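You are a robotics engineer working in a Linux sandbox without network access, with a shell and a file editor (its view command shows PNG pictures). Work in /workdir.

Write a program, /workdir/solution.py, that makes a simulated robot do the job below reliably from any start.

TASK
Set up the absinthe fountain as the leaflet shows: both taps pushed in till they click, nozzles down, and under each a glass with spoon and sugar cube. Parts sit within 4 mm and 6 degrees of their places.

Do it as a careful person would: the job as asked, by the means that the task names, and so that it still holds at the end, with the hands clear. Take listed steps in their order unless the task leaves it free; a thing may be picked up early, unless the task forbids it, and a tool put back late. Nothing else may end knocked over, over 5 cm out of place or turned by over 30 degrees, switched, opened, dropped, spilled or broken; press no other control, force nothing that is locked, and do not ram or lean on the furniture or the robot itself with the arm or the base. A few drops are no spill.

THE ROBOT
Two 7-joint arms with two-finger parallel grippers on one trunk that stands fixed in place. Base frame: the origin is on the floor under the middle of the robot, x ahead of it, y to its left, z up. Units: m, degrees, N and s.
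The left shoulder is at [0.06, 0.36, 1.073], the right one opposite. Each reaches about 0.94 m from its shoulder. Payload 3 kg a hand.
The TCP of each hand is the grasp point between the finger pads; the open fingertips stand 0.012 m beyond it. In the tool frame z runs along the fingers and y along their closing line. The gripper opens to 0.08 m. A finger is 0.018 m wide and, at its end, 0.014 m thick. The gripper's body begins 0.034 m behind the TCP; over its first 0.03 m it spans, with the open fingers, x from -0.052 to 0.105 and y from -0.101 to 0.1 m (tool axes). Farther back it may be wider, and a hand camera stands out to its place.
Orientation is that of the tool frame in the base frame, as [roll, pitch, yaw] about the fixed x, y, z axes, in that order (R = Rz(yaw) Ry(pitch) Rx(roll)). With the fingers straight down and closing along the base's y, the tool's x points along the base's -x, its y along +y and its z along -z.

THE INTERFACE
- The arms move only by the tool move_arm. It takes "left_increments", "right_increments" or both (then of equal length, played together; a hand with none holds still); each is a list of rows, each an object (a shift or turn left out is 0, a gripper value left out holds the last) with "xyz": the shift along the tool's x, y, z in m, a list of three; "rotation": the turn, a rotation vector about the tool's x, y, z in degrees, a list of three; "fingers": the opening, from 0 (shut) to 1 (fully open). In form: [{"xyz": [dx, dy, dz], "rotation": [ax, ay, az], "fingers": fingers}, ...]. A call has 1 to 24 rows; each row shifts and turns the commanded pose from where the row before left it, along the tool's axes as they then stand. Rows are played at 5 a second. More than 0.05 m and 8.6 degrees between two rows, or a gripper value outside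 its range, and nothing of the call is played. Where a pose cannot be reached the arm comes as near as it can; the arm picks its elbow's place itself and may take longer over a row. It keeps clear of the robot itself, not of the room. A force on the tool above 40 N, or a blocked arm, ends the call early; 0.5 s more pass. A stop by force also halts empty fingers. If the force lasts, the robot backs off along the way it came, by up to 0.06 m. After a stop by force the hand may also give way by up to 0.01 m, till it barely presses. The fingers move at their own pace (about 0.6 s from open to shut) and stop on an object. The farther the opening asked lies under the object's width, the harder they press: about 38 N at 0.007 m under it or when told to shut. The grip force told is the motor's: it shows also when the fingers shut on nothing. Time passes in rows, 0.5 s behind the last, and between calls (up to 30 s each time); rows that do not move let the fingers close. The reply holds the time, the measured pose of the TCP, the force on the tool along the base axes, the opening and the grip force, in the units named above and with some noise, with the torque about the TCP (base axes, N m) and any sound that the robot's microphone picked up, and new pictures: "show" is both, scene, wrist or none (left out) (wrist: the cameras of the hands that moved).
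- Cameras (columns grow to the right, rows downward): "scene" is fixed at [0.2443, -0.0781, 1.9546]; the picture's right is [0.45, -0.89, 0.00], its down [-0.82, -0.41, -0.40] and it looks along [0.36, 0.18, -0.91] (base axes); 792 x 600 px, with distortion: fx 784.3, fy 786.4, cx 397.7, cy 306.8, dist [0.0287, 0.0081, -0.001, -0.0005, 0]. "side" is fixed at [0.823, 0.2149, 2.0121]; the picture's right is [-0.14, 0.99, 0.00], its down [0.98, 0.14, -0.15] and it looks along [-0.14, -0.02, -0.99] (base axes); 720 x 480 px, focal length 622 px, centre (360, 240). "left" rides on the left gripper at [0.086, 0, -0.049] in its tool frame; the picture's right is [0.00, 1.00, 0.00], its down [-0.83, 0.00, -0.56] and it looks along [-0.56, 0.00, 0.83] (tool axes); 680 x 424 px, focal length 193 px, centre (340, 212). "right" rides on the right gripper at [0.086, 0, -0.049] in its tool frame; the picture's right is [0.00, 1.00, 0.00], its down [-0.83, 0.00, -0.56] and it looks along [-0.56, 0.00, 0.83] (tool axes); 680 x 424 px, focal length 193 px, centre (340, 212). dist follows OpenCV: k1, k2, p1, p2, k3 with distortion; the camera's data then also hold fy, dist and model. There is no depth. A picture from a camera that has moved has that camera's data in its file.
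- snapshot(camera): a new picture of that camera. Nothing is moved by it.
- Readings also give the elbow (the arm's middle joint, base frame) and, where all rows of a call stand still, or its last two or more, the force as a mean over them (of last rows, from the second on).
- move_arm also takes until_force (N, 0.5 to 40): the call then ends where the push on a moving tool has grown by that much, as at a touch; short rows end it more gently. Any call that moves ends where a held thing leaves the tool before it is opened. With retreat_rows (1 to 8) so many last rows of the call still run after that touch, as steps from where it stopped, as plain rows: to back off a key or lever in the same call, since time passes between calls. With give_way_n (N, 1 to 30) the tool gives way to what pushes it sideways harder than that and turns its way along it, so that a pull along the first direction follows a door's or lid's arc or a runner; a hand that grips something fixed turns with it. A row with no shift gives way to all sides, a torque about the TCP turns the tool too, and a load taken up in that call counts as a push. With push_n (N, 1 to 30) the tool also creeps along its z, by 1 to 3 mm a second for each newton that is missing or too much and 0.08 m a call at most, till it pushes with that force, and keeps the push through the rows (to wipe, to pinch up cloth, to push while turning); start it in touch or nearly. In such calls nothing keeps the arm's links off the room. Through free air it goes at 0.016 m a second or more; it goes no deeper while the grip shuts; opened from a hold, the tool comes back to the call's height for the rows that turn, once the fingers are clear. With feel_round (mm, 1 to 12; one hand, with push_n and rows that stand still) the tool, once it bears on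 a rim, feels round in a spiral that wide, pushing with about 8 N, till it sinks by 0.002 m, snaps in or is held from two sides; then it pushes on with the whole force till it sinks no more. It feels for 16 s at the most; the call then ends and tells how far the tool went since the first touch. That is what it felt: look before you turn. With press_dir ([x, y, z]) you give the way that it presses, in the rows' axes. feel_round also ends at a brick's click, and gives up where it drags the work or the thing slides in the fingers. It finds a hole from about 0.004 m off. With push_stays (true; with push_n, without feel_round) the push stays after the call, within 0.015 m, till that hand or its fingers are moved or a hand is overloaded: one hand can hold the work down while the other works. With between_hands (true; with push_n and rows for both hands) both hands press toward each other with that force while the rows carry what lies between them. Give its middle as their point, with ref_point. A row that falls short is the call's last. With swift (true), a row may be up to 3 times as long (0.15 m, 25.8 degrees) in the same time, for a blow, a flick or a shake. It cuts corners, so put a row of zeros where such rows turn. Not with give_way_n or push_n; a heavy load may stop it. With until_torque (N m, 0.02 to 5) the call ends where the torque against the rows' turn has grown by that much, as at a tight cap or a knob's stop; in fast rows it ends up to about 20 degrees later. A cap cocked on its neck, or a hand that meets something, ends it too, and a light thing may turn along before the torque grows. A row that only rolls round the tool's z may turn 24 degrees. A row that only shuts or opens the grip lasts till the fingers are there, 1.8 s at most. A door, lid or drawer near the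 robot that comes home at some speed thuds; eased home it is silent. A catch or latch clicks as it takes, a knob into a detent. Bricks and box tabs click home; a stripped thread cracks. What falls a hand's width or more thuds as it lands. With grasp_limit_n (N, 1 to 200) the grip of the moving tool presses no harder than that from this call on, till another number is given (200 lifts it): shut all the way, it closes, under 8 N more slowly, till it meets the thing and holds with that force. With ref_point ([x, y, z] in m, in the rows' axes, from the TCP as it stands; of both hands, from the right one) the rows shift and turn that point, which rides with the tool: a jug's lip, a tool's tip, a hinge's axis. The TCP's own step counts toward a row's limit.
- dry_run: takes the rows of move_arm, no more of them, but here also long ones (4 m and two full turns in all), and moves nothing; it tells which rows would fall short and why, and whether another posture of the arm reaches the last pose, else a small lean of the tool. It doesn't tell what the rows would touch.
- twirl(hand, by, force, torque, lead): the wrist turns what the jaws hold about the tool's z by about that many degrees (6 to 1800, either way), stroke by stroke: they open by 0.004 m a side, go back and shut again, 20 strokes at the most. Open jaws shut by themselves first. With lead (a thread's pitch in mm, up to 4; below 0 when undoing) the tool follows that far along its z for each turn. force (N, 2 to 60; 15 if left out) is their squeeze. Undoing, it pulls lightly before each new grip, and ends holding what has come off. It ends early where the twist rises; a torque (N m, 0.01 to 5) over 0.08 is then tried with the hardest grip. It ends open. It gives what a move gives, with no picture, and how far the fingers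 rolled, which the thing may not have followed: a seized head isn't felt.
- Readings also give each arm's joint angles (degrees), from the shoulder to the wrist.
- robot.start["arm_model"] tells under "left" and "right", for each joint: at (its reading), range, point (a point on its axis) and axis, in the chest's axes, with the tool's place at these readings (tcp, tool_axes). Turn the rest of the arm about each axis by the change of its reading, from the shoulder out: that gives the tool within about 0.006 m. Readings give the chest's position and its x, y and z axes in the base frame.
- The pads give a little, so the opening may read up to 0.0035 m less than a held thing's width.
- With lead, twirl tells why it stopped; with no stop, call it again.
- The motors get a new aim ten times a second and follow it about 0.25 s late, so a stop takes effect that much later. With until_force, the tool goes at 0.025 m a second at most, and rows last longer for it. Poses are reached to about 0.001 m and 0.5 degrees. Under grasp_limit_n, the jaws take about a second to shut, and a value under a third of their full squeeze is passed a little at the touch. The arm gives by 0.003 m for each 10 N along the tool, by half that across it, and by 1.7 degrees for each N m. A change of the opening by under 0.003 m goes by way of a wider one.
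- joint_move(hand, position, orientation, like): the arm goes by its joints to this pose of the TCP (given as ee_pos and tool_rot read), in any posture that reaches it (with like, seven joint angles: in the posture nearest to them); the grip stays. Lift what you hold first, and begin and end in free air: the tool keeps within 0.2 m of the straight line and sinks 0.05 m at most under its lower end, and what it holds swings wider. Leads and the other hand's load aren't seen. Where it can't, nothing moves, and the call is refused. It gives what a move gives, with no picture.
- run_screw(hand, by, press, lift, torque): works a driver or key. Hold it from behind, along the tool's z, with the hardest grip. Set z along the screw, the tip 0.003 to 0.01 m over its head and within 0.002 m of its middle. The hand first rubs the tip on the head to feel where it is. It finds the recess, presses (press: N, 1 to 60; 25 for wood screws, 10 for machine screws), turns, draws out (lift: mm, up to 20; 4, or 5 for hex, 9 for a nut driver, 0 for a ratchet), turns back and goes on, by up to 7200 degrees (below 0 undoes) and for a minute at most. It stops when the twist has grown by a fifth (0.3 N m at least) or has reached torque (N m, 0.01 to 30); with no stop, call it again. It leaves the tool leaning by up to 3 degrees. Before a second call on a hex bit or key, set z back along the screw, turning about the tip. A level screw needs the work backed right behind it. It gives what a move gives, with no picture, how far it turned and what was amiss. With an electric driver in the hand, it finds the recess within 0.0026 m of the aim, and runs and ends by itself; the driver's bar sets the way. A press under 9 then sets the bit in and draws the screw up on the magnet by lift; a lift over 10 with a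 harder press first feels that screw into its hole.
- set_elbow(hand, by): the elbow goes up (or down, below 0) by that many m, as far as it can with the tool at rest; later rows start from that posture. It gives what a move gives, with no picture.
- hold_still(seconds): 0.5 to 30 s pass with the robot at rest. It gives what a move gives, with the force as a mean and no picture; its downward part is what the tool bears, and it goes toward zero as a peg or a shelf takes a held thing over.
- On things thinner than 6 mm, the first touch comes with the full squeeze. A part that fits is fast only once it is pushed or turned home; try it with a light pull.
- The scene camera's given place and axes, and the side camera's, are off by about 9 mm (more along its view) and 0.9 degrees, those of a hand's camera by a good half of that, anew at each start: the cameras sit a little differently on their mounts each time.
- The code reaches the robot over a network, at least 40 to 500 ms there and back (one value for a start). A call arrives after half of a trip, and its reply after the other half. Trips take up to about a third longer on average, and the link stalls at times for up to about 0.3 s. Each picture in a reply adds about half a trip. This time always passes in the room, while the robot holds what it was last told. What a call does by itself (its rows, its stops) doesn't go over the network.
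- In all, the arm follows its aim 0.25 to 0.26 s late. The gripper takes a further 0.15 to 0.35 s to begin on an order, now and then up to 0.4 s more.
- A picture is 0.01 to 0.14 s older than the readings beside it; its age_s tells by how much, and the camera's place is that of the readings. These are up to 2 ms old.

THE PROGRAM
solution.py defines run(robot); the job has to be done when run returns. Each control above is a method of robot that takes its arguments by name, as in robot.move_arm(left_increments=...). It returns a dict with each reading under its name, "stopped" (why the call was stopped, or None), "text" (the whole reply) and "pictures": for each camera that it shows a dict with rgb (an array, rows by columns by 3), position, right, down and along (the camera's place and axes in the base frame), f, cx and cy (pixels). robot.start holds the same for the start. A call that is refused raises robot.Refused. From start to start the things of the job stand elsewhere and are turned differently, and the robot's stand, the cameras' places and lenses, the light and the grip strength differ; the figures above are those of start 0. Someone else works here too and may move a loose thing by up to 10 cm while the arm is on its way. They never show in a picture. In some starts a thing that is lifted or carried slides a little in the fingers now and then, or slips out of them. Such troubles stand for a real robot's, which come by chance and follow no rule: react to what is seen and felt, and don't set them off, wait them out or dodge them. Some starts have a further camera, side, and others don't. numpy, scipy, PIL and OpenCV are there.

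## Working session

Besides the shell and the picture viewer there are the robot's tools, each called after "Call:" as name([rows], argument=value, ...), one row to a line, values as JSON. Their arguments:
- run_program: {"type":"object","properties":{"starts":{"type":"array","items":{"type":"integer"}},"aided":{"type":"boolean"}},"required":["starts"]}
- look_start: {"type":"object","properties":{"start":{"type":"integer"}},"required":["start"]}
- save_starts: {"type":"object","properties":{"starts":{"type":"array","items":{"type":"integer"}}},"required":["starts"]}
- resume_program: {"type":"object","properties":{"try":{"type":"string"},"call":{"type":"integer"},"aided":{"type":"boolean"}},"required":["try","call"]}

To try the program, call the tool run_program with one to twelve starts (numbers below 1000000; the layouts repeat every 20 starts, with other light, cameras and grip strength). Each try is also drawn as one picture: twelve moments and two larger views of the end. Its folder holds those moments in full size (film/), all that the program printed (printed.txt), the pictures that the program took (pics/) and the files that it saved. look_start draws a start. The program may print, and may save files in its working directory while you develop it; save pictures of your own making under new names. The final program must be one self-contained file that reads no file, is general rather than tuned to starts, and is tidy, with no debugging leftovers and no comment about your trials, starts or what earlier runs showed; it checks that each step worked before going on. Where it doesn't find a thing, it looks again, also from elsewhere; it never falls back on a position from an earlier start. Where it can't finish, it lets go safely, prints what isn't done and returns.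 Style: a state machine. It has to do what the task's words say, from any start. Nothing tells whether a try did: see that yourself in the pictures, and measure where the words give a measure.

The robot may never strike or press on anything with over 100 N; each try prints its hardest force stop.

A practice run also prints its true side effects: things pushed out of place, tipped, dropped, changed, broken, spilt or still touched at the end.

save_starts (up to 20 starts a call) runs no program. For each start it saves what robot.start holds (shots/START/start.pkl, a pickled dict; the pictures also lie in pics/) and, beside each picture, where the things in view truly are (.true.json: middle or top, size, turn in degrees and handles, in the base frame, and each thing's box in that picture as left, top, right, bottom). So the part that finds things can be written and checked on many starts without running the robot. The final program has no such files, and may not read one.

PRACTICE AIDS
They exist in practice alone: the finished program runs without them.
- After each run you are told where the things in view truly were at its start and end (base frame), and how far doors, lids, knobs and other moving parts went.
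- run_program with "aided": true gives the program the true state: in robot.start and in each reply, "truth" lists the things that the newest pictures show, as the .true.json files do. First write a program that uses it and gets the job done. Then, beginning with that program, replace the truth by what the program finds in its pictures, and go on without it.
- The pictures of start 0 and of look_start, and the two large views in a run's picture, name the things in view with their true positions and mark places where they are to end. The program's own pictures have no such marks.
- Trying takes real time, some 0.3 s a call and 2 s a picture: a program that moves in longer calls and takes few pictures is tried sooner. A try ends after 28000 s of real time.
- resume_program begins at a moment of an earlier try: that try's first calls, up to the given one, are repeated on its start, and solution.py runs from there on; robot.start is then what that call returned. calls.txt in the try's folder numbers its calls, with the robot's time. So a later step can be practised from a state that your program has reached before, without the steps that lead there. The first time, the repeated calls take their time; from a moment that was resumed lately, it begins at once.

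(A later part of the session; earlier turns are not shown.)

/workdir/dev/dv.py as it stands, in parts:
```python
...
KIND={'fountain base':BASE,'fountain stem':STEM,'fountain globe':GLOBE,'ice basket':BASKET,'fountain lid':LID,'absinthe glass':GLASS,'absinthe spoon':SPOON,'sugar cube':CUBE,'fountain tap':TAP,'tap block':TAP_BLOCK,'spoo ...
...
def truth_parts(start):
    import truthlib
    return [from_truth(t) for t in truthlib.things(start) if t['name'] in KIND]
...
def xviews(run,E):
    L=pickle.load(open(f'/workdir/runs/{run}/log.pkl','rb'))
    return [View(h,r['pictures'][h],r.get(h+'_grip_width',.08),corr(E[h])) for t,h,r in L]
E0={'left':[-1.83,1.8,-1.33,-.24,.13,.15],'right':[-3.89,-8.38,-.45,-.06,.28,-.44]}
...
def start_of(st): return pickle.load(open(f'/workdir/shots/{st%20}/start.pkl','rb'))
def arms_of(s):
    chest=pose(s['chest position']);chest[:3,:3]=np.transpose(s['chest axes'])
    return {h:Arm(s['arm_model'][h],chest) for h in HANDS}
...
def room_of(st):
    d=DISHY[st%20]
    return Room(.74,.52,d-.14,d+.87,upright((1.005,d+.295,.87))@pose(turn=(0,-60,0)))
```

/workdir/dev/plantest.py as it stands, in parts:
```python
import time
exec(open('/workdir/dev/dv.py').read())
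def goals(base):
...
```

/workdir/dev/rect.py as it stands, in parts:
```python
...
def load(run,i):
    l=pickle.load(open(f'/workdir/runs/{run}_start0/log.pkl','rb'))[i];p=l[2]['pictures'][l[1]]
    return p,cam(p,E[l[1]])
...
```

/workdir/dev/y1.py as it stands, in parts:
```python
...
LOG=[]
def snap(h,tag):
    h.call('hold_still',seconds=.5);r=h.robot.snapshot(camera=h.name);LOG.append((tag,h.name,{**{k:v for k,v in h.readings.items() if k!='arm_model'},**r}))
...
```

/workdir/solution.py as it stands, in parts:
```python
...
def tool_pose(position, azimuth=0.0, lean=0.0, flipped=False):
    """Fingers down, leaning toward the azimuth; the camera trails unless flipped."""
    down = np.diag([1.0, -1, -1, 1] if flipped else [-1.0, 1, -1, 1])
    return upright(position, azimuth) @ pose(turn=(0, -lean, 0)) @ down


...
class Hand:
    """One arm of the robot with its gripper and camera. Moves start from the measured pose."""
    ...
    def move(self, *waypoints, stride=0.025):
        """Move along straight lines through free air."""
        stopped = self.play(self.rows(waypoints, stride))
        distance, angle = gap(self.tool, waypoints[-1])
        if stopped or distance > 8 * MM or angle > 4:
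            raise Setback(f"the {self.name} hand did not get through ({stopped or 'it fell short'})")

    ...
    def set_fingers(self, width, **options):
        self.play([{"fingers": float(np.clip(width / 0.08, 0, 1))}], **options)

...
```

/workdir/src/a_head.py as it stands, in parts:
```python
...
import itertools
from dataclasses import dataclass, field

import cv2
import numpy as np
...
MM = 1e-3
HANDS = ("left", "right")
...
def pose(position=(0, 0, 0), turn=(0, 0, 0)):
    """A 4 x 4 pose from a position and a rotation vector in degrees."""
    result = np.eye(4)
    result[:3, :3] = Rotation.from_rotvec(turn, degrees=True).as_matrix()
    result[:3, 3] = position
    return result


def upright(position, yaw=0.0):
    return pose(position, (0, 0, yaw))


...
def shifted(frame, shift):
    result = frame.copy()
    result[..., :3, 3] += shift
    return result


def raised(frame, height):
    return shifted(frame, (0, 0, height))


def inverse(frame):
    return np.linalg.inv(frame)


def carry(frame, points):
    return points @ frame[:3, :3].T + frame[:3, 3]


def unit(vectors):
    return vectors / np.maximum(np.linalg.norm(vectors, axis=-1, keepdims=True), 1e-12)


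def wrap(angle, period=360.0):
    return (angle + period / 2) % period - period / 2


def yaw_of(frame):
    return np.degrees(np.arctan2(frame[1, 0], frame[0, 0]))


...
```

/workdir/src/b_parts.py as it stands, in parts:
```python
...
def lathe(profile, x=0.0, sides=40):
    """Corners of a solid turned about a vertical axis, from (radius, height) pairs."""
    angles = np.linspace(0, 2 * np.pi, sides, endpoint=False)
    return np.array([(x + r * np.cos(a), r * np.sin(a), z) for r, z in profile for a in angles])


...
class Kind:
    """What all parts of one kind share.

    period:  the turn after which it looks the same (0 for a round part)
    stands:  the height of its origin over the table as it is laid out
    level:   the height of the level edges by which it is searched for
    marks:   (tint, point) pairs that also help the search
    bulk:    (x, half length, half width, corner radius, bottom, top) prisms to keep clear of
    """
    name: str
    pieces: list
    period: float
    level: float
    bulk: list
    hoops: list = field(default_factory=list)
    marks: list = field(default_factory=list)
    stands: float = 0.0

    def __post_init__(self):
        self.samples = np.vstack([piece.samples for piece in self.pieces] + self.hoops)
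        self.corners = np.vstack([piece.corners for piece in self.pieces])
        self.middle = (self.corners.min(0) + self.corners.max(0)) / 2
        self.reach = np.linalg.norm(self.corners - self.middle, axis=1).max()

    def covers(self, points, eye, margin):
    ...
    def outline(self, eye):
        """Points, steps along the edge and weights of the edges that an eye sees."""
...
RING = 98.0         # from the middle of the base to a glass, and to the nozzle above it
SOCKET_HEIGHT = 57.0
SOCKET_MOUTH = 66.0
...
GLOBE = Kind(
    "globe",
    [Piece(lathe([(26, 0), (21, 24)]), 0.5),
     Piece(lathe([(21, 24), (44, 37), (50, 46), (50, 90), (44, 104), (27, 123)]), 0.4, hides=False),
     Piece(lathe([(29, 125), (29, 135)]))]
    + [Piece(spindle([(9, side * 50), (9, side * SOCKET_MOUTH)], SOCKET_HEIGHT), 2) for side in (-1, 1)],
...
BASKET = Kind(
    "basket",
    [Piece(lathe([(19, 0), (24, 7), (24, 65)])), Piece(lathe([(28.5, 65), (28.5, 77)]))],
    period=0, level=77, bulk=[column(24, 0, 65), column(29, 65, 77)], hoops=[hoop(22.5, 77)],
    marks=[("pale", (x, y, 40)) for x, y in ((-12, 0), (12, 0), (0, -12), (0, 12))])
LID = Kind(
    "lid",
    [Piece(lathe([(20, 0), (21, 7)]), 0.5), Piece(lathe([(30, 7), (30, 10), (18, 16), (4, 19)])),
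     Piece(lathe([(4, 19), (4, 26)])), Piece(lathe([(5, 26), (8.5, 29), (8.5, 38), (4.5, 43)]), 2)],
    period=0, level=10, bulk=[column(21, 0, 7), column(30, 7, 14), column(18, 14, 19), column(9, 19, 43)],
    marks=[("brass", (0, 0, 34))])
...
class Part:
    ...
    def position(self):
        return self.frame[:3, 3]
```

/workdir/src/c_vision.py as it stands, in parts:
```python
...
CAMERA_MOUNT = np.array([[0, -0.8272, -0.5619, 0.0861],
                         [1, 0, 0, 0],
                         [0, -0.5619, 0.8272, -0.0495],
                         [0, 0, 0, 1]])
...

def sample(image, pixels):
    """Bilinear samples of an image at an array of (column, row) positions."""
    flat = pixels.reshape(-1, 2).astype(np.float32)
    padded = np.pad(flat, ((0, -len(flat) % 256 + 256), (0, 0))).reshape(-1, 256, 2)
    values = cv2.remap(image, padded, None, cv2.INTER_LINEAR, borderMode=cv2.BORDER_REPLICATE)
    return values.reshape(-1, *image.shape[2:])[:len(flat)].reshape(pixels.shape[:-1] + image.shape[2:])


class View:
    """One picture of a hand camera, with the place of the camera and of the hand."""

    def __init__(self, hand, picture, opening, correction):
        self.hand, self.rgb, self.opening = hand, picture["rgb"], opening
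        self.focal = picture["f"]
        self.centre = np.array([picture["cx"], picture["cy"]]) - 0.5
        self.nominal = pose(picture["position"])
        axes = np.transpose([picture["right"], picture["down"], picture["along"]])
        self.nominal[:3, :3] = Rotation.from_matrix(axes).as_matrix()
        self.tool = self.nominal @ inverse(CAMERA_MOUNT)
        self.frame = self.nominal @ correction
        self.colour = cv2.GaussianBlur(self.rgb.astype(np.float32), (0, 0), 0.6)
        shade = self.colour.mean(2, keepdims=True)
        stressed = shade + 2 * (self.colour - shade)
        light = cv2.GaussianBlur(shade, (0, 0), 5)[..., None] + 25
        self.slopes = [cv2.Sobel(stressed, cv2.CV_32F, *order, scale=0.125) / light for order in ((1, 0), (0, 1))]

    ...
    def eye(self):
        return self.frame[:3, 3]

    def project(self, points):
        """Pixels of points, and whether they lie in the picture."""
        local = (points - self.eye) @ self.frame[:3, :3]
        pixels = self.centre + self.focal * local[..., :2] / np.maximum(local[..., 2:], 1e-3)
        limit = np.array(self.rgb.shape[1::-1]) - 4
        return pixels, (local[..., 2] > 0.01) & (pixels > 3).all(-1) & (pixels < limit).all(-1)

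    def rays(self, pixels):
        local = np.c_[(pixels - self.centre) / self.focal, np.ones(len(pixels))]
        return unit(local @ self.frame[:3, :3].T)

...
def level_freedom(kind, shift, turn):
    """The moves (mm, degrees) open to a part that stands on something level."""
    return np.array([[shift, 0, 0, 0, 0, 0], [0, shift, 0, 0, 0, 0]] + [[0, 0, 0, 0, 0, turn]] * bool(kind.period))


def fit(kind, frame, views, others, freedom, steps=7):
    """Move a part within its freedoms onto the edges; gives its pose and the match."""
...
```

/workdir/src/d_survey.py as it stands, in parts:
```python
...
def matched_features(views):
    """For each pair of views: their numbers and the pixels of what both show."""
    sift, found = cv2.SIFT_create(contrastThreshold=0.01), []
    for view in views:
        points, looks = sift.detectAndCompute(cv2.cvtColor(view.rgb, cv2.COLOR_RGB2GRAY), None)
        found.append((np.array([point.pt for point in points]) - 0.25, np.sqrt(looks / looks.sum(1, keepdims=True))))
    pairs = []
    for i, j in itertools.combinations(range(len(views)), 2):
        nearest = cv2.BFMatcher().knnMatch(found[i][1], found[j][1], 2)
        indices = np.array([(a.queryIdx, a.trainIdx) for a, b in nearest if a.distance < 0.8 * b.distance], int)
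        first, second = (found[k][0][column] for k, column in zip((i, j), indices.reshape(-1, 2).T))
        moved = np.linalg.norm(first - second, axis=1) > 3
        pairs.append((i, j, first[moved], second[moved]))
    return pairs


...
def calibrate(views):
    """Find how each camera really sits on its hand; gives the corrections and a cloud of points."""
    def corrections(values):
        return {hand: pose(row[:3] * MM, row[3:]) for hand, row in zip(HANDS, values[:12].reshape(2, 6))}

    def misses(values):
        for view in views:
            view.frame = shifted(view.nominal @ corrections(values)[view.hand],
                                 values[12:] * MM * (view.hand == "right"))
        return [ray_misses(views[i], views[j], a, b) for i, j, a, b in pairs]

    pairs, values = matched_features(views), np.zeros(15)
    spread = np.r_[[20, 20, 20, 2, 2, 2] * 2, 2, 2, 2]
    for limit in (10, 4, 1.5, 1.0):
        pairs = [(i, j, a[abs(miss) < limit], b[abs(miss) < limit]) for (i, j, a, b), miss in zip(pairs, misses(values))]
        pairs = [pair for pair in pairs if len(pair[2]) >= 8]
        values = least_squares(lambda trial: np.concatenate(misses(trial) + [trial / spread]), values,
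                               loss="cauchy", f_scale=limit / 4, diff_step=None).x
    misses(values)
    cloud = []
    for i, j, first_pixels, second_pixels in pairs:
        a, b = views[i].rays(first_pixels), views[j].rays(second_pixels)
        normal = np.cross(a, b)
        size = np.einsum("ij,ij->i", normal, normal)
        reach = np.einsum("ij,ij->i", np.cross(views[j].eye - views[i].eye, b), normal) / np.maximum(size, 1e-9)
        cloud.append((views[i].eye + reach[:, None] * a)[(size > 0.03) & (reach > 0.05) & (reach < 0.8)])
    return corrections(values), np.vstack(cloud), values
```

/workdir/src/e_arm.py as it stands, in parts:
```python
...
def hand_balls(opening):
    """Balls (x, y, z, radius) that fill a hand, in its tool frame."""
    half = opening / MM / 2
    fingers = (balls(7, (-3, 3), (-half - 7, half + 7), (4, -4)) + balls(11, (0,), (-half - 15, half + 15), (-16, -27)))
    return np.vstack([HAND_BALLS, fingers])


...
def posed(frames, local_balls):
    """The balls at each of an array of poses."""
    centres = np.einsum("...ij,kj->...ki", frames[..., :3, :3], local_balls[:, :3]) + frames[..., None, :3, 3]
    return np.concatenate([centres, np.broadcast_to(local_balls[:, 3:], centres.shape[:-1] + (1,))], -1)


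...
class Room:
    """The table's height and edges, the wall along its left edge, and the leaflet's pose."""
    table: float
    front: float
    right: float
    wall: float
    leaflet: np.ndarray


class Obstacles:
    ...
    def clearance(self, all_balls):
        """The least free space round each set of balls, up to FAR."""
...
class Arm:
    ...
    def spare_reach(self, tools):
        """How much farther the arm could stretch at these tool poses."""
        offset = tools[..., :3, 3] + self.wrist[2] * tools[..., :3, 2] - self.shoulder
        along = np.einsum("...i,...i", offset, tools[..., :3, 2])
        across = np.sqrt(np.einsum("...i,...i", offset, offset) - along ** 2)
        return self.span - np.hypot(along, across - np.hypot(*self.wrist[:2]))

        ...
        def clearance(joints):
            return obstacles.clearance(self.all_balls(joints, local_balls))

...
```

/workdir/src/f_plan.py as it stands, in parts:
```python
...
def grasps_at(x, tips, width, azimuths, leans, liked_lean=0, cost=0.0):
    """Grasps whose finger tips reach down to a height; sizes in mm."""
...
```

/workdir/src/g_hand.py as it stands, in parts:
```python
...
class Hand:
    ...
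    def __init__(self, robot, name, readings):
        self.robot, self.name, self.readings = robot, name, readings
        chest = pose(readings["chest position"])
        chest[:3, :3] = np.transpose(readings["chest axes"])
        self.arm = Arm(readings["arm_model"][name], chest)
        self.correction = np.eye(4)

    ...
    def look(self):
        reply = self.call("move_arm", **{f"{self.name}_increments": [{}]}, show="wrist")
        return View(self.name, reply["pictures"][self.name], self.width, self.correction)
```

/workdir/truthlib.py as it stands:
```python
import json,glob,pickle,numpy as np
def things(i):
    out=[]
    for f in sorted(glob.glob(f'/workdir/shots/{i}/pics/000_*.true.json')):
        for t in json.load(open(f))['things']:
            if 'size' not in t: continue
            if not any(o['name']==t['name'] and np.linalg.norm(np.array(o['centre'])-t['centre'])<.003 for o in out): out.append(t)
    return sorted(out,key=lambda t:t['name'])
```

```bash
cd /workdir; python3 - <<'EOF'
s=open('src/c_vision.py').read()
old=s[s.index("    def __init__(self, hand, picture, opening, correction):"):s.index("        self.colour = cv2.GaussianBlur")]
new='''    def __init__(self, hand, picture, tool, opening, correction):
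        self.hand, self.rgb, self.tool, self.opening = hand, picture["rgb"], tool, opening
        self.focal = picture["f"]
        self.centre = np.array([picture["cx"], picture["cy"]]) - 0.5
        self.frame = tool @ CAMERA_MOUNT @ correction
'''
s=s.replace(old,new);open('src/c_vision.py','w').write(s)
s=open('src/d_survey.py').read()
s=s.replace("view.nominal @ corr","view.tool @ CAMERA_MOUNT @ corr");open('src/d_survey.py','w').write(s)
s=open('src/g_hand.py').read()
s=s.replace('[self.name], self.width, self.correction)','[self.name], self.tool, self.width, self.correction)');open('src/g_hand.py','w').write(s)
s=open('dev/dv.py').read()
s=s.replace("View(h,r['pictures'][h],r.get","View(h,r['pictures'][h],tool_of(r,h),r.get")
s+='''
def tool_of(r,h):
    f=pose(r[h+'_ee_pos']);f[:3,:3]=Rotation.from_euler('xyz',r[h+'_tool_rot'],degrees=True).as_matrix();return f
SURV=(21,22,24,25,26,28,31,33,35,36)
def survey_of(st):
    L=pickle.load(open(f'/workdir/runs/014_start{st}/log.pkl','rb'));C,cloud,val=pickle.load(open(f'/workdir/runs/014_start{st}/cal.pkl','rb'))
    return [View(h,r['pictures'][h],tool_of(r,h),.08,C[h]) for t,h,r in L],cloud
'''
open('dev/dv.py','w').write(s)
EOF
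cat > /tmp/c.py <<'EOF'
import time
exec(open('/workdir/dev/dv.py').read())
for st in SURV:
    L=pickle.load(open(f'runs/014_start{st}/log.pkl','rb'))
    V=[View(h,r['pictures'][h],tool_of(r,h),.08,np.eye(4)) for t,h,r in L]
    t=time.time();C,cloud,val=calibrate(V)
    z=cloud[:,2];z=z[abs(z-.74)<.004]
    print(st,val,len(cloud),'%.1f'%(time.time()-t),len(z),'%.2f'%(np.median(z)*1e3))
    pickle.dump((C,cloud,val),open(f'runs/014_start{st}/cal.pkl','wb'))
EOF
python3 /tmp/c.py
```

```text
21 [ 1.53  0.01  0.13 -0.1  -0.16  0.13 -1.49 -0.96 11.8  -0.08  0.02 -0.23  0.32  0.41 -0.68] 4039 11.3 303 739.72
22 [-0.25  2.12 -6.45 -0.06  0.31 -0.24  0.9  -5.49 -7.4   0.39 -0.06 -0.35 -0.08  0.24 -0.69] 3606 12.6 211 739.24
24 [ -3.24  -3.35  -4.74   0.14   0.18  -0.08   1.33   0.01 -11.11  -0.     0.03  -0.37  -0.09  -0.15   0.38] 3203 10.1 285 739.70
25 [ 3.29 -1.34 -6.35 -0.21 -0.02  0.29  2.76  1.97  6.76  0.25 -0.08 -0.18  0.32  0.1   0.54] 2865 9.2 150 740.49
26 [-0.64  1.41  6.27  0.07  0.42  0.39 -1.41  0.36  6.27 -0.03 -0.32  0.55 -0.3   0.02  1.62] 3860 13.5 305 740.84
28 [-6.99 -0.37 -3.16 -0.23  0.14  0.35  1.55 -1.96  4.35 -0.06  0.03  0.87 -0.2   0.02 -0.33] 3538 10.4 287 740.46
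31 [-0.19  3.18  0.24 -0.09 -0.07 -0.32  3.22 -3.54 -1.91 -0.19 -0.12 -0.18  0.21  0.43  0.07] 3975 11.4 213 740.90
33 [ 5.94 -0.36  8.22 -0.77 -0.27 -0.19 -3.73  1.19 -2.66 -0.77 -0.18  0.   -0.29  0.23  0.  ] 3442 11.0 441 740.04
35 [ 4.58 -2.99 -8.19 -0.24  0.06  0.16 -3.47 -0.79  5.11 -0.07  0.   -0.02 -0.04  0.59 -0.1 ] 3830 11.2 208 740.49
36 [ 3.24  2.84 -1.27  0.26 -0.14 -0.05  0.3   1.49 -2.51 -0.32 -0.45  0.14  0.45 -0.4  -1.36] 2976 10.0 271 739.45
```

```bash
cd /workdir; python3 - <<'EOF'
s=open('src/d_survey.py').read()
s=s.replace('''for hand, row in zip(HANDS, values[:12].reshape(2, 6))}''','''for hand, row in zip(HANDS, values.reshape(2, 6))}''')
s=s.replace('''        for view in views:
            view.frame = shifted(view.tool @ CAMERA_MOUNT @ corrections(values)[view.hand],
                                 values[12:] * MM * (view.hand == "right"))
''','''        by_hand = corrections(values)
        for view in views:
            view.frame = view.tool @ CAMERA_MOUNT @ by_hand[view.hand]
''')
s=s.replace('''np.zeros(15)
    spread = np.r_[[20, 20, 20, 2, 2, 2] * 2, 2, 2, 2]''','''np.zeros(12)
    spread = np.tile((20, 20, 20, 2, 2, 2), 2)''').replace(", diff_step=None","")
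s+='''def table_height(cloud):
    """The lowest level at which many points lie."""
    heights = np.sort(cloud[(cloud[:, 2] > 0.5) & (cloud[:, 0] > 0.4), 2])
    crowd = np.searchsorted(heights, heights + 2.5 * MM) - np.searchsorted(heights, heights - 2.5 * MM)
    low = heights[np.argmax(crowd > 0.3 * crowd.max())]
    level = heights[np.argmax(crowd * (heights < low + 8 * MM))]
    return np.median(heights[np.abs(heights - level) < 3 * MM])


def leaflet_pose(cloud, table):
    """The middle of the largest steep plane of points; its z axis faces the robot."""
    points, random = cloud[cloud[:, 2] > table + 0.02], np.random.default_rng(0)
    trios = points[random.integers(len(points), size=(300, 3))]
    normals = unit(np.cross(trios[:, 1] - trios[:, 0], trios[:, 2] - trios[:, 0]))
    close = np.abs(normals @ points.T - np.einsum("ij,ij->i", normals, trios[:, 0])[:, None]) < 3 * MM
    points = points[close[np.argmax(close.sum(1) * (np.abs(normals[:, 0]) > 0.5))]]
    normal = np.linalg.svd(points - points.mean(0), full_matrices=False)[2][2]
    normal *= -np.sign(normal[0])
    across = unit(np.cross(normal, (0, 0, 1)))
    frame = pose(points.mean(0))
    frame[:3, :3] = np.transpose([np.cross(across, normal), across, normal])
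    sideways = np.percentile(carry(inverse(frame), points)[:, 1], (1, 99)).mean()
    return frame @ pose(((table - frame[2, 3]) / frame[2, 0] + 0.15, sideways, 0))


class TopView:
    """The pictures laid onto a level plane: what lies at that height comes out alike in all of them.

    edges holds, as complex numbers, how clear an edge is and twice the angle of its normal.
    """

    CELL = 1.5 * MM

    def __init__(self, views, height, low, high):
        self.low = np.array(low, float)
        xs, ys = (np.arange(a, b, self.CELL) for a, b in zip(low, high))
        self.points = np.stack([*np.meshgrid(xs, ys, indexing="ij"), np.full((len(xs), len(ys)), height)], -1)
        edges, tints, total = 0, 0, 0
        for view in views:
            pixels, inside = view.project(self.points)
            sight = view.eye - self.points
            distance = np.linalg.norm(sight, axis=-1)
            weight = inside * sample(view.open_sight, pixels) * np.maximum(sight[..., 2], 0) / distance ** 2.5
            slope_u, slope_v = (sample(slope, pixels) for slope in view.slopes)
            turns = [np.gradient(pixels, axis=axis) for axis in (0, 1)]
            slope = sum(factor * (slope_u * turn[..., :1] + slope_v * turn[..., 1:])
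                        for factor, turn in zip((1, 1j), turns))
            strength = np.sqrt((slope_u ** 2 + slope_v ** 2).mean(-1))
            direction = (slope ** 2).sum(-1) / ((np.abs(slope) ** 2).sum(-1) + 1e-12)
            edges = edges + weight * direction * strength / (strength + 0.04)
            tints = tints + weight[..., None] * sample(view.tints, pixels)
            total = total + weight
        self.edges, self.tints = edges / (total + 2), tints / (total[..., None] + 2)

    def straight_edge(self, axis, low, high):
        """Where between two values of x or y the clearest edge runs square to that axis."""
        places = self.low[axis] + self.CELL * np.arange(self.edges.shape[axis])
        strength = ndimage.uniform_filter1d(self.edges.real.mean(1 - axis) * (1 - 2 * axis), 3)
        return places[np.argmax(strength * (places > low) * (places < high))]


def measure_room(views, cloud):
    table, leaflet = table_height(cloud), None
    leaflet = leaflet_pose(cloud, table)
    back = carry(leaflet, np.array([-0.15, 0, 0]))[0]
    top = TopView(views, table, (0.3, -0.8), (back, 1.0))
    return Room(table, top.straight_edge(0, 0.3, back - 0.25), back, top.straight_edge(1, -0.8, -0.1),
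                top.straight_edge(1, 0.4, 1.0), leaflet)


'''
s=s.replace("table, leaflet = table_height(cloud), None","table = table_height(cloud)")
open('src/d_survey.py','w').write(s)
s=open('src/e_arm.py').read()
s=s.replace("    front: float\n","    front: float\n    back: float\n");open('src/e_arm.py','w').write(s)
s=open('dev/dv.py').read()
s=s.replace("Room(.74,.52,d-.14","Room(.74,.52,.93,d-.14");open('dev/dv.py','w').write(s)
s=open('src/c_vision.py').read()
s=s.replace('''    def project(self, points):''','''    @cached_property
    def open_sight(self):
        """A picture that is 0 where the hand itself is in the way, else 1."""
        height, width = self.rgb.shape[:2]
        pixels = np.stack(np.meshgrid(np.arange(1.5, width, 4), np.arange(1.5, height, 4)), -1)
        hidden = self.hidden(self.eye + self.rays(pixels.reshape(-1, 2)), []).reshape(pixels.shape[:2])
        return cv2.resize(np.float32(~ndimage.binary_dilation(hidden)), (width, height))

    @cached_property
    def tints(self):
        """How well each pixel fits each of TINTS, from 0 to 1, taking the table as grey."""
        shade = self.colour.mean(2)
        hues = self.colour / (shade[..., None] + 5)
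        bright = (shade > np.percentile(shade, 60)) & (shade < 250) & (self.open_sight > 0.5)
        red, green, blue = np.moveaxis(hues / np.median(hues[bright], axis=0), -1, 0)
        contrast = np.log((shade + 10) / (cv2.medianBlur(shade.astype(np.uint8), 41) + 10.0))
        found = [(green - blue - 0.2) * 4, (green - red - 0.05) * 6, (contrast - 0.05) * 5, (red - blue - 0.2) * 5,
                 (-contrast - 0.1) * 4]
        return np.clip(np.dstack(found), 0, 1).astype(np.float32)

    def project(self, points):''')
s=s.replace('''

def sample(image''','''TINTS = ("brass", "green", "pale", "wood", "dark")


def sample(image''')
open('src/c_vision.py','w').write(s)
s=open('src/a_head.py').read()
s=s.replace("import dataclass, field\n","import dataclass, field\nfrom functools import cached_property\n");open('src/a_head.py','w').write(s)
EOF
cat > /tmp/c.py <<'EOF'
import time
exec(open('/workdir/dev/dv.py').read())
for st in SURV:
    L=pickle.load(open(f'runs/014_start{st}/log.pkl','rb'))
    V=[View(h,r['pictures'][h],tool_of(r,h),.08,np.eye(4)) for t,h,r in L]
    t=time.time();C,cloud,val=calibrate(V)
    pickle.dump((C,cloud,val),open(f'runs/014_start{st}/cal.pkl','wb'))
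    t=time.time();R=measure_room(V,cloud);T=room_of(st)
    lf=[x for t_,h,r in L for x in r['truth'] if x['name']=='leaflet']
    print(st,np.array([R.table,R.front,R.back,R.right-T.right,R.wall-T.wall])*1e3,R.leaflet[:3,3]*1e3,R.leaflet[:3,2],lf and (lf[0]['centre'],lf[0]['yaw']),'%.1f'%(time.time()-t))
EOF
python3 /tmp/c.py
```

```text
21 [739.84 511.5  924.28  -4.5   -6.5 ] [999.22 150.59 869.76] [-0.87 -0.02  0.5 ] ([1.024, 0.144, 0.873], -89.0) 3.5
22 [739.43 510.   894.8   -4.5   -5.  ] [969.35 186.93 869.31] [-0.86 -0.1   0.5 ] ([0.994, 0.182, 0.873], -83.0) 3.0
24 [739.53 511.5  900.37  -4.    -7.5 ] [975.44 226.88 869.39] [-0.87  0.01  0.5 ] ([1.0, 0.22, 0.873], -91.0) 3.1
25 [740.42 511.5  905.45  -3.5   -7.  ] [980.05 115.88 870.4 ] [-0.86 -0.07  0.5 ] ([1.005, 0.107, 0.873], -85.0) 3.1
26 [740.14 511.5  928.56  -3.    -6.5 ] [1003.43  110.09  870.01] [-0.86 -0.06  0.5 ] ([1.028, 0.106, 0.873], -86.0) 3.4
28 [740.58 511.5  917.85  -3.5   -5.5 ] [992.84 148.14 870.47] [-0.87 -0.02  0.5 ] ([1.018, 0.143, 0.873], -89.0) 3.5
31 [740.93 511.5  935.87  -4.    -6.  ] [1010.52   82.18  870.86] [-0.86 -0.08  0.5 ] ([1.035, 0.075, 0.873], -85.0) 3.6
33 [739.86 511.5  935.04  -4.    -6.  ] [1009.83  255.32  869.84] [-0.87  0.04  0.5 ] ([1.034, 0.246, 0.873], -92.0) 3.7
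35 [740.55 511.5  940.29  -4.5   -6.5 ] [1014.85  165.26  870.57] [-0.86  0.07  0.5 ] ([1.038, 0.157, 0.873], -94.0) 4.0
36 [740.15 511.5  937.76  -4.5   -6.5 ] [1013.16  137.9   869.8 ] [-0.86 -0.03  0.5 ] ([1.038, 0.136, 0.873], -88.0) 4.0
```

```bash
cd /workdir; cat > src/d_tfind.py <<'EOF'
# ---------------------------------------------------------------- finding the parts

def best_views(kind, frame, views, count):
    """The views that show a part from nearest."""
    points = carry(frame, kind.corners[::max(1, len(kind.corners) // 24)])

    def merit(view):
        pixels, inside = view.project(points)
        return (inside * sample(view.open_sight, pixels)).mean() / np.linalg.norm(points.mean(0) - view.eye)

    return sorted(views, key=merit, reverse=True)[:count]


def tint_match(kind, frame, views, others):
    """From 0 to 1: how well the colours at the marks of a part fit it."""
    points = carry(frame, np.array([point for _, point in kind.marks]) * MM)
    channels = [TINTS.index(tint) for tint, _ in kind.marks]
    seen = []
    for view in views:
        pixels, inside = view.project(points)
        seen += list(sample(view.tints, pixels)[np.arange(len(points)), channels][inside & ~view.hidden(points, others)])
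    return sum(seen) / (len(seen) + 1)


def likely_places(kind, views, height, low, high, count):
    """Poses at which the level edges and the colours speak for a part whose origin is at that height."""
    top = TopView(views, height + kind.level * MM, low, high)
    points, steps, _ = kind.outline(np.array([0, 0, 10.0]))
    level = (np.abs(points[:, 2] - kind.level * MM) < 5 * MM) & (np.abs(steps[:, 2]) < 0.3 * MM)
    points, steps = points[level] @ (1, 1j, 0), steps[level] @ (1, 1j, 0)
    marks = np.array([point for _, point in kind.marks]) @ (MM, 1j * MM, 0)
    tints = top.tints
    if abs(kind.marks[0][1][2] - kind.level) > 8:
        tints = TopView(views, height + kind.marks[0][1][2] * MM, low, high).tints
    tint = tints[..., TINTS.index(kind.marks[0][0])]
    radius = int(np.abs(points).max() / top.CELL) + 8

    def spread(field, places, values):
        stencil = np.zeros((2 * radius + 1,) * 2, values.dtype)
        np.add.at(stencil, tuple(np.rint(radius - part / top.CELL).astype(int) for part in (places.real, places.imag)),
                  values / np.abs(values).sum())
        return signal.fftconvolve(field, ndimage.gaussian_filter(stencil, 0.7), "same").real

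    yaws = np.arange(0, kind.period or 1, np.clip(0.25 / np.abs(points).max(), 2, 15))
    scores = np.array([spread(top.edges, points * turn, -np.conj(steps * turn) ** 2 / np.abs(steps))
                       + 0.25 * spread(tint, marks * turn, np.ones(len(marks)))
                       for turn in np.exp(1j * np.radians(yaws))])
    best = scores.max(0)
    cells = np.argwhere(best == ndimage.maximum_filter(best, 13))
    cells = cells[np.argsort(-best[tuple(cells.T)])[:count]]
    return [(upright((*top.points[i, j, :2], height), yaws[scores[:, i, j].argmax()]), best[i, j]) for i, j in cells]


EOF
cat > /tmp/c.py <<'EOF'
import time
exec(open('/workdir/dev/dv.py').read())
for st in map(int,sys.argv[1:]):
    V,cloud=survey_of(st);R=measure_room(V,cloud);P=truth_parts(st%20);print('==',st)
    for k in KIND.values():
        t=time.time();c=likely_places(k,V,R.table+k.stands*MM,(R.front-.03,R.right-.02),(R.back+.06,R.wall),6);t1=time.time()-t
        out=[]
        for f,s in c:
            vs=best_views(k,f,V,5);g,m=fit(k,f,vs,[],level_freedom(k,4,8),5);tm=tint_match(k,g,vs,[])
            e=min([(np.linalg.norm(p.position[:2]-g[:2,3])*1e3,wrap(yaw_of(g)-yaw_of(p.frame),k.period or 1)) for p in P if p.kind is k],default=(99,0))
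            out.append((f'[{e[0]:.0f},{e[1]:.0f}]' if e[0]<8 else '')+f'{s*100:.0f}/{m*100:.0f}/{tm*100:.0f}')
        print(f'{k.name:10}',' '.join(out),'%.0f %.0f'%(t1,time.time()-t-t1))
EOF
python3 /tmp/c.py 21 22 > /tmp/o1 & python3 /tmp/c.py 25 28 >/tmp/o2; wait; cat /tmp/o1 /tmp/o2
```

```text
== 21
base       [1,0]76/34/88 36/15/65 34/14/44 34/15/48 33/15/52 32/8/69 8 2
stem       [1,-65]58/28/82 25/8/0 23/5/0 22/9/0 21/5/0 20/4/17 4 1
== 25
base       [1,0]78/37/85 36/17/42 36/16/55 36/15/42 36/14/64 32/12/71 8 2
stem       [0,-44]65/36/75 22/6/1 21/9/0 20/5/17 20/9/0 20/6/0 4 1Traceback (most recent call last):
  File "/tmp/c.py", line 6, in <module>
    t=time.time();c=likely_places(k,V,R.table+k.stands*MM,(R.front-.03,R.right-.02),(R.back+.06,R.wall),6);t1=time.time()-t
                    ~~~~~~~~~~~~~^^^^^^^^^^^^^^^^^^^^^^^^^^^^^^^^^^^^^^^^^^^^^^^^^^^^^^^^^^^^^^^^^^^^^^^^^
  File "<string>", line 674, in likely_places
  File "<string>", line 668, in spread
IndexError: index 66 is out of bounds for axis 0 with size 55
Traceback (most recent call last):
  File "/tmp/c.py", line 6, in <module>
    t=time.time();c=likely_places(k,V,R.table+k.stands*MM,(R.front-.03,R.right-.02),(R.back+.06,R.wall),6);t1=time.time()-t
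                    ~~~~~~~~~~~~~^^^^^^^^^^^^^^^^^^^^^^^^^^^^^^^^^^^^^^^^^^^^^^^^^^^^^^^^^^^^^^^^^^^^^^^^^
  File "<string>", line 674, in likely_places
  File "<string>", line 668, in spread
IndexError: index 66 is out of bounds for axis 0 with size 55
```

```bash
cd /workdir; python3 - <<'EOF'
s=open('src/d_survey.py').read()
a=s.index("class TopView:");b=s.index("def measure_room")
s=s[:a]+'''class TopView:
    """The pictures laid onto a level plane: what lies at that height comes out alike in all of them."""

    CELL = 1.5 * MM

    def __init__(self, views, height, low, high):
        self.views = views
        self.xs, self.ys = (np.arange(a, b, self.CELL, dtype=np.float32) for a, b in zip(low, high))
        self.maps, weights = [], []
        for view in views:
            frame = view.frame.astype(np.float32)
            sight = self.xs[:, None] - frame[0, 3], self.ys - frame[1, 3], np.float32(height) - frame[2, 3]
            right, down, depth = (sum(a * b for a, b in zip(sight, axis)) for axis in frame[:3, :3].T)
            scale = np.float32(view.focal) / np.maximum(depth, 1e-3)
            self.maps.append((right * scale + np.float32(view.centre[0]), down * scale + np.float32(view.centre[1])))
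            weights.append(cv2.remap(view.open_sight, *self.maps[-1], cv2.INTER_LINEAR) * (depth > 0.01)
                           * max(-sight[2], 0) / sum(part ** 2 for part in sight) ** 1.25)
        self.weights = np.array(weights) / (sum(weights) + 2)

    def tint(self, name):
        return sum(weight * cv2.remap(view.tints[name], *maps, cv2.INTER_LINEAR)
                   for view, maps, weight in zip(self.views, self.maps, self.weights))

    def edges(self):
        """Complex numbers that hold how clear an edge is and twice the angle of its normal."""
        total = 0
        for view, maps, weight in zip(self.views, self.maps, self.weights):
            uu, uv, vv = np.moveaxis(cv2.remap(view.grain, *maps, cv2.INTER_LINEAR), -1, 0)
            u, v = (np.gradient(grid, axis=0) + 1j * np.gradient(grid, axis=1) for grid in maps)
            size = uu * np.abs(u) ** 2 + 2 * uv * (u * v.conj()).real + vv * np.abs(v) ** 2
            strength = np.sqrt(uu + vv)
            total += (uu * u * u + 2 * uv * u * v + vv * v * v) * (weight * strength / (strength + 0.04) / (size + 1e-9))
        return total


'''+'''def measure_room(views, cloud):
    def clearest(places, strength, low, high):
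        return float(places[np.argmax(ndimage.uniform_filter1d(strength, 3) * (places > low) * (places < high))])

    table = table_height(cloud)
    leaflet = leaflet_pose(cloud, table)
    back = carry(leaflet, np.array([-0.15, 0, 0]))[0]
    top = TopView(views, table, (0.3, -0.8), (back, 1.0))
    edges = top.edges().real
    return Room(table, clearest(top.xs, edges.mean(1), 0.3, back - 0.25), back,
                clearest(top.ys, -edges.mean(0), -0.8, -0.1), clearest(top.ys, -edges.mean(0), 0.4, 1.0), leaflet)


'''
open('src/d_survey.py','w').write(s)
s=open('src/c_vision.py').read()
s=s.replace('TINTS = ("brass", "green", "pale", "wood", "dark")\n','')
a=s.index("        found = [(green - blue");b=s.index("    def project(self, points):")
s=s[:a]+'''        found = {"brass": (green - blue - 0.2) * 4, "green": (green - red - 0.05) * 6, "wood": (red - blue - 0.2) * 5,
                 "pale": (contrast - 0.05) * 5, "dark": (-contrast - 0.1) * 4}
        return {name: np.clip(image, 0, 1).astype(np.float32) for name, image in found.items()}

    @cached_property
    def grain(self):
        """The products of the slopes, summed over the colours."""
        u, v = self.slopes
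        return np.dstack([(u * u).mean(2), (u * v).mean(2), (v * v).mean(2)])

'''+s[b:]
s=s.replace("each of TINTS","each tint")
open('src/c_vision.py','w').write(s)
s=open('src/b_parts.py').read()
s=s.replace('''    marks:   (tint, point) pairs that also help the search''','''    tint:    the colour that it has at its marks''').replace("    marks: list = field(default_factory=list)\n",'    tint: str = ""\n    marks: list = field(default_factory=list)\n')
import re
s=re.sub(r'marks=\[\("(\w+)", (\(.*?\)|point)\)( for .*)?\]\)',lambda m:f'tint="{m[1]}", marks=[{m[2]}{m[3] or ""}])',s)
s=s.replace("marks=[point for point in lathe([(28.5, 97)], sides=16)]","marks=lathe([(28.5, 97)], sides=16)")
s=s.replace("        self.corners = np.vstack([piece.corners for piece in self.pieces])\n","        self.corners = np.vstack([piece.corners for piece in self.pieces])\n        self.marks = np.array(self.marks) * MM\n")
s=s.replace("SOCKET_HEIGHT = 57.0","SOCKET_HEIGHT = 58.6")
open('src/b_parts.py','w').write(s)
EOF
grep -n "tint=" src/b_parts.py | cut -c1-150
cat > src/d_tfind.py <<'EOF'
# ---------------------------------------------------------------- finding the parts

def best_views(kind, frame, views, count):
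    """The views that show a part from nearest."""
    points = carry(frame, kind.corners[::max(1, len(kind.corners) // 24)])

    def merit(view):
        pixels, inside = view.project(points)
        return (inside * sample(view.open_sight, pixels)).mean() / np.linalg.norm(points.mean(0) - view.eye)

    return sorted(views, key=merit, reverse=True)[:count]


def tint_match(kind, frame, views, others):
    """From 0 to 1: how well the colour at the marks of a part fits it."""
    points, seen = carry(frame, kind.marks), []
    for view in views:
        pixels, inside = view.project(points)
        seen += list(sample(view.tints[kind.tint], pixels)[inside & ~view.hidden(points, others)])
    return sum(seen) / (len(seen) + 1)


def likely_places(kind, views, height, low, high, count):
    """Poses at which the level edges and the colour speak for a part whose origin is at that height."""
    top = TopView(views, height + kind.level * MM, low, high)
    edges, tint = top.edges(), TopView(views, height + kind.marks[0, 2], low, high).tint(kind.tint)
    points, steps, _ = kind.outline(np.array([0, 0, 10.0]))
    level = (np.abs(points[:, 2] - kind.level * MM) < 5 * MM) & (np.abs(steps[:, 2]) < 0.3 * MM)
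    points, steps, marks = (array @ (1, 1j, 0) for array in (points[level], steps[level], kind.marks))
    extent = np.abs(np.r_[points, marks]).max()
    radius = int(extent / top.CELL) + 4

    def spread(field, places, values):
        stencil = np.zeros((2 * radius + 1,) * 2, field.dtype)
        cells = tuple(np.rint(radius - part / top.CELL).astype(int) for part in (places.real, places.imag))
        np.add.at(stencil, cells, values / np.abs(values).sum())
        return signal.fftconvolve(field, ndimage.gaussian_filter(stencil, 0.7), "same").real

    yaws = np.arange(0, kind.period or 1, min(0.25 / extent, 15))
    scores = np.array([spread(edges, points * turn, -np.conj(steps * turn) ** 2 / np.abs(steps))
                       + 0.25 * spread(tint, marks * turn, np.ones(len(marks)))
                       for turn in np.exp(1j * np.radians(yaws))])
    best = scores.max(0)
    cells = np.argwhere(best == ndimage.maximum_filter(best, 13))
    cells = cells[np.argsort(-best[tuple(cells.T)])[:count]]
    return [(upright((top.xs[i], top.ys[j], height), yaws[scores[:, i, j].argmax()]), best[i, j]) for i, j in cells]


EOF
python3 /tmp/c.py 21 22 > /tmp/o1 & python3 /tmp/c.py 25 28 >/tmp/o2; wait; cat /tmp/o1 /tmp/o2
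```

```text
133:    tint="green", marks=[(x, y, 16) for x in (-120, -45, 45, 120) for y in (-45, 45)])
141:    tint="brass", marks=[(0, 0, 137)])
151:    tint="brass", marks=[(side * 58, 0, SOCKET_HEIGHT) for side in (-1, 1)])
156:    tint="pale", marks=[(x, y, 40) for x, y in ((-12, 0), (12, 0), (0, -12), (0, 12))])
162:    tint="brass", marks=[(0, 0, 34)])
170:    tint="green", marks=lathe([(28.5, 97)], sides=16))
176:    tint="pale", marks=[(x, 0, 2) for x in (-80, -55, -23, -3, 17)])
179:    period=90, level=16, bulk=[(0, 8, 8, 0, 0, 16)], tint="pale", marks=[(0, 0, 12)])
190:    tint="brass", marks=[(x, 0, 0) for x in (0, 12, 24, 36)])
194:    tint="wood", marks=[(x, y, 26) for x in (-75, -20, 20, 75) for y in (-22, 22)])
199:    tint="wood", marks=[(x, y, 10) for x in (-8, 8) for y in (-34, -15, 15, 34)])
203:    tint="dark", marks=[(x, y, 5) for x in (-45, 0, 45) for y in (-18, 18)])
== 21
base       [1,1]79/34/88 36/14/44 35/15/48 35/15/52 32/8/69 30/9/65 5 2
stem       [1,-65]59/28/82 26/8/0 24/9/0 23/5/0 22/5/0 21/4/17 1 1
globe      [1,-0]70/34/26 19/6/16 17/10/9 17/5/3 17/5/24 16/5/18 1 1
basket     [1,0]48/32/15 29/12/24 22/9/49 22/5/40 22/10/1 18/5/31 0 1
lid        [1,0]73/45/65 57/18/0 54/21/0 33/11/68 32/9/40 30/17/0 0 1
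glass      [0,0]79/34/88 [1,0]72/35/89 27/7/73 24/5/51 23/6/73 23/6/83 0 1
spoon      [0,0]66/60/65 [1,0]65/56/54 38/19/28 35/19/30 34/14/33 33/17/9 5 1
cube       [1,1]60/50/73 [1,-2]56/45/74 41/23/76 38/9/83 37/15/78 37/14/72 1 0
tap        [0,-1]52/37/50 [1,-1]51/30/47 45/11/61 43/10/51 41/8/0 40/10/0 2 1
tap block  67/37/79 33/17/0 25/8/45 24/15/1 24/17/0 23/8/39 2 1
spoon rest 47/12/67 47/12/65 47/14/61 41/8/13 40/6/11 40/11/0 2 1
dish       [0,0]71/38/33 37/19/17 37/20/8 34/20/17 33/12/18 33/12/33 2 1
== 22
base       [1,-0]77/31/87 38/13/61 35/14/57 34/12/56 33/9/65 30/9/59 5 2
stem       [1,-9]53/38/75 25/9/0 22/5/5 21/5/0 19/4/0 17/6/1 1 1
globe      [1,0]59/34/49 18/6/10 18/7/8 17/5/32 17/6/45 17/5/20 2 1
basket     [1,0]40/28/8 22/5/39 20/6/49 20/7/1 20/8/40 19/7/5 0 1
lid        59/20/0 54/18/0 [1,0]52/35/59 36/11/75 32/8/44 29/10/66 0 1
glass      [0,0]76/31/93 [1,0]75/35/87 23/6/71 23/6/65 23/6/74 22/6/58 0 1
spoon      [1,0]69/56/61 [0,0]67/55/56 37/17/36 37/19/32 35/12/78 34/10/38 4 1
cube       [0,-5]69/42/83 [1,-0]66/46/83 44/19/72 38/17/51 37/11/69 37/16/83 0 0
tap        [0,0]52/30/67 [1,2]50/28/61 44/10/56 44/10/62 39/4/0 39/3/0 2 1
tap block  [1,-0]68/37/70 48/22/61 25/13/37 23/9/0 23/11/4 21/16/5 2 1
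spoon rest 44/14/56 44/12/56 43/14/53 [1,0]38/25/70 37/11/52 36/13/51 2 1
dish       [1,0]66/35/23 38/19/8 37/18/19 35/16/14 32/16/14 32/15/8 2 1
== 25
base       [1,0]80/37/85 37/16/54 37/17/42 37/15/42 37/15/60 33/14/26 5 2
stem       [0,-44]66/36/75 24/9/0 23/5/1 21/8/0 21/5/17 21/6/0 1 1
globe      [0,1]63/33/53 19/6/26 19/9/45 18/9/29 17/9/16 17/6/11 1 1
basket     [1,0]51/36/21 25/9/52 24/12/0 20/8/52 19/9/1 19/14/20 0 1
lid        63/20/0 [1,-0]62/43/81 61/18/0 35/7/70 34/11/81 33/8/59 0 1
glass      [1,-0]73/36/92 [1,0]69/40/66 23/6/73 23/6/63 23/7/69 22/7/59 0 1
spoon      [1,-0]74/63/86 [1,0]68/64/61 40/23/46 35/20/27 35/20/31 34/18/40 4 1
cube       [1,-1]69/52/83 [1,1]64/51/83 39/20/56 38/25/83 37/13/48 37/7/83 0 0
tap        [1,-0]58/34/68 [1,-1]57/39/59 50/12/80 47/12/77 40/8/0 39/8/0 2 1
tap block  [1,-0]70/47/80 51/29/66 25/10/32 24/14/16 23/10/18 22/6/0 2 1
spoon rest 49/11/69 [1,0]38/28/68 38/11/0 36/11/49 36/13/20 35/13/43 2 1
dish       [0,0]71/41/25 35/21/25 35/21/14 31/19/15 30/19/4 29/14/25 2 1
== 28
base       [0,0]79/36/86 37/16/48 37/15/48 36/14/64 35/14/51 34/15/44 5 1
stem       [1,0]57/45/68 25/10/0 21/8/0 20/3/12 19/3/25 19/4/17 1 1
globe      [1,-0]63/36/17 20/9/15 20/5/1 19/7/22 18/5/32 18/6/5 2 1
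basket     [0,0]51/36/13 25/15/1 23/6/49 20/11/2 18/13/14 17/9/42 0 1
lid        [1,0]69/49/52 62/20/0 56/15/0 33/11/77 32/10/68 32/18/0 0 1
glass      [2,0]71/38/58 [1,0]70/38/76 23/8/66 21/9/52 21/6/68 20/8/64 0 1
spoon      [1,-0]73/62/75 [1,-0]68/58/59 41/21/42 36/10/35 36/19/28 36/8/39 4 1
cube       [0,1]68/47/83 [0,0]63/47/82 38/20/59 38/20/78 38/14/83 37/18/66 0 0
tap        [0,1]58/35/63 [1,-0]54/36/66 49/7/65 46/13/57 41/8/0 40/10/0 2 1
tap block  [0,0]70/42/80 51/25/65 32/17/1 22/7/46 22/12/25 22/18/4 2 1
spoon rest 47/10/63 47/11/65 46/6/60 40/9/14 39/12/0 39/10/18 2 1
dish       [0,0]69/38/23 37/15/15 36/15/19 34/15/12 33/18/15 31/21/32 2 1
```

```bash
cd /workdir; cat > /tmp/c.py <<'EOF'
exec(open('/workdir/dev/dv.py').read())
arms=arms_of(start_of(0));room=room_of(0)
print(arms['left'].span,arms['left'].wrist,arms['left'].low,arms['left'].high)
import truthlib
B=[[t for t in truthlib.things(i) if t['name']=='fountain base'][0] for i in range(20)]
cases=[(b['centre'][0],b['centre'][1],wrap(b['yaw']+90,180)) for b in B]+[(.82,.25,14),(.82,.16,14),(.82,.08,14),(.82,.25,-14),(.82,.08,-14)]
for x,y,yaw in cases:
    F=upright((x,y,.74),yaw+90);P=[Part(GLOBE,raised(F,.141)),Part(LID,raised(F,.281)),Part(BASKET,raised(F,.211))]
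    o=Obstacles(room,P);out=[]
    for s in (1,-1):
        f=F@upright((s*.097,0,.1996),180*(s>0))
        for roll in (0,6,10,30):
            best=-1
            for sg in (1,-1):
              for lean in (6,10,14,18,24,30,36):
                for x0 in (16,):
                    t=f@pose(turn=(sg*roll,0,0))@grasps_at(x0,-8.5,14,(0,),(lean,))[0].frame
                    if o.clearance(posed(t[None],hand_balls(.026)))[0]<.003: continue
                    for h,a in arms.items():
                        sp=a.spare_reach(np.array([t,shifted(t,-f[:3,0]*.02)])).min()
                        if sp>best: best,w=sp,h[0]+str(lean)
            out.append('%4.0f %s'%(best*1e3,w))
        out.append('|')
    print(np.array([x,y,yaw]),*out)
EOF
python3 /tmp/c.py
```

```text
0.719390705120703 [ 0.09  0.   -0.21] [-164.  -99. -164.   36. -164.  -33. -209.] [164.  99. 164. 174. 164. 179. 119.]
[ 0.76  0.23 -5.  ]   88 l14  110 l14  124 l14  187 l10 |   59 l14   81 l14   95 l14  160 l10 |
[ 0.76  0.1  14.  ]  147 l36  163 l36  173 l36  212 l36 |    8 r36   26 r36   37 r36   88 r24 |
[0.78 0.23 0.  ]   81 l14  103 l14  117 l14  178 l10 |   26 l14   47 l14   61 l14  126 l10 |
[0.73 0.22 4.  ]  144 l36  164 l24  177 l24  235 l14 |   60 l14   81 l14   94 l14  158 l10 |
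[ 0.75  0.17 -1.  ]  112 l30  132 l24  145 l24  203 l14 |   46 r36   60 r36   69 r36  131 l10 |
[0.75 0.1  0.  ]  118 l36  136 l36  148 l36  200 l24 |   71 r36   86 r36   95 r36  134 r36 |
[ 0.82  0.09 -6.  ]   25 l36   45 l30   57 l24  115 l14 |   30 r36   45 r36   54 r36   91 r36 |
[ 0.79  0.25 -1.  ]   65 l14   88 l14  102 l14  164 l10 |   27 l14   48 l14   62 l14  127 l10 |
[ 0.74  0.11 -3.  ]  117 l36  135 l36  147 l30  203 l18 |   87 r36  101 r36  110 r36  146 r36 |
[ 0.75  0.16 -9.  ]   84 l14  106 l14  120 l14  183 l10 |   67 r36   79 r36   87 r36  147 l10 |
[0.79 0.22 4.  ]   87 l36  107 l30  120 l24  177 l14 |    6 l14   27 l14   41 l14  105 l10 |
[ 0.79  0.19 14.  ]  126 l36  142 l36  153 l36  198 l30 |  -28 l14   -9 l14    3 l14   65 l10 |
[0.79 0.25 2.  ]   75 l14   97 l14  112 l14  172 l10 |   22 l14   43 l14   56 l14  121 l10 |
[ 0.73  0.19 -4.  ]  122 l14  144 l14  159 l14  220 l10 |   70 l14   91 l14  105 l14  170 l10 |
[0.76 0.17 7.  ]  131 l36  149 l36  160 l36  210 l24 |    9 r36   28 l14   40 l14  104 l10 |
[0.81 0.21 0.  ]   54 l18   75 l14   89 l14  149 l10 |   -5 l14   16 l14   30 l14   95 l10 |
[ 0.78  0.1  -6.  ]   61 l36   80 l24   93 l24  151 l14 |   60 r36   74 r36   83 r36  119 r36 |
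[ 0.8   0.07 -3.  ]   52 l36   70 l36   82 l30  135 l18 |   40 r36   56 r36   65 r36  104 r36 |
[0.8  0.14 0.  ]   70 l36   88 l36  100 l30  156 l18 |   12 r36   27 r36   37 r36   75 r36 |
[0.77 0.11 2.  ]  107 l36  125 l36  136 l36  187 l24 |   44 r36   59 r36   69 r36  110 r36 |
[ 0.82  0.25 14.  ]   90 l36  108 l36  119 l36  168 l24 |  -35 l14  -15 l14   -2 l14   61 l10 |
[ 0.82  0.16 14.  ]   95 l36  111 l36  122 l36  165 l36 |  -65 r36  -47 r36  -36 r36   25 l10 |
[ 0.82  0.08 14.  ]   89 l36  105 l36  114 l36  153 l36 |  -38 r36  -20 r36   -9 r30   46 r18 |
[  0.82   0.25 -14.  ]    6 l14   27 l14   41 l14  106 l10 |   36 l14   58 l14   72 l14  135 l10 |
[  0.82   0.08 -14.  ]   -4 l14   18 l14   32 l14   94 l10 |   51 r36   64 r36   72 r36  103 r36 |
```

```bash
cd /workdir; awk '$2>299 && $2<304' runs/008_start0/calls.txt; awk '$2>290 && $2<293' runs/008_start0/calls.txt; cat > dev/y3.py <<'EOF'
def run(robot):
  try:
    R=dict(robot.start);H={h:Hand(robot,h,R) for h in HANDS};h=H['right']
    h.move(shifted(h.tool,(0,-.08,.05)));h.set_fingers(.08)
    h.move(tool_pose((.85,-.02,.93),10,25));h.move(tool_pose((.90,.015,.83),10,30));snap(h,'l')
    h.move(tool_pose((.918,.025,.802),10,32));snap(h,'l')
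    h.move(tool_pose((.925,.025,.825),10,25));snap(h,'l')
    h.move(tool_pose((.85,-.02,.93),10,25))
  finally: pickle.dump(LOG,open('log.pkl','wb'))
EOF
cat src/*.py dev/y1.py dev/y3.py > solution.py; python3 -c "import solution"
```

```text
218 300.4 s joint_move
219 302.3 s joint_move
213 291.1 s hold_still
214 291.4 s snapshot
215 291.7 s snapshot
```

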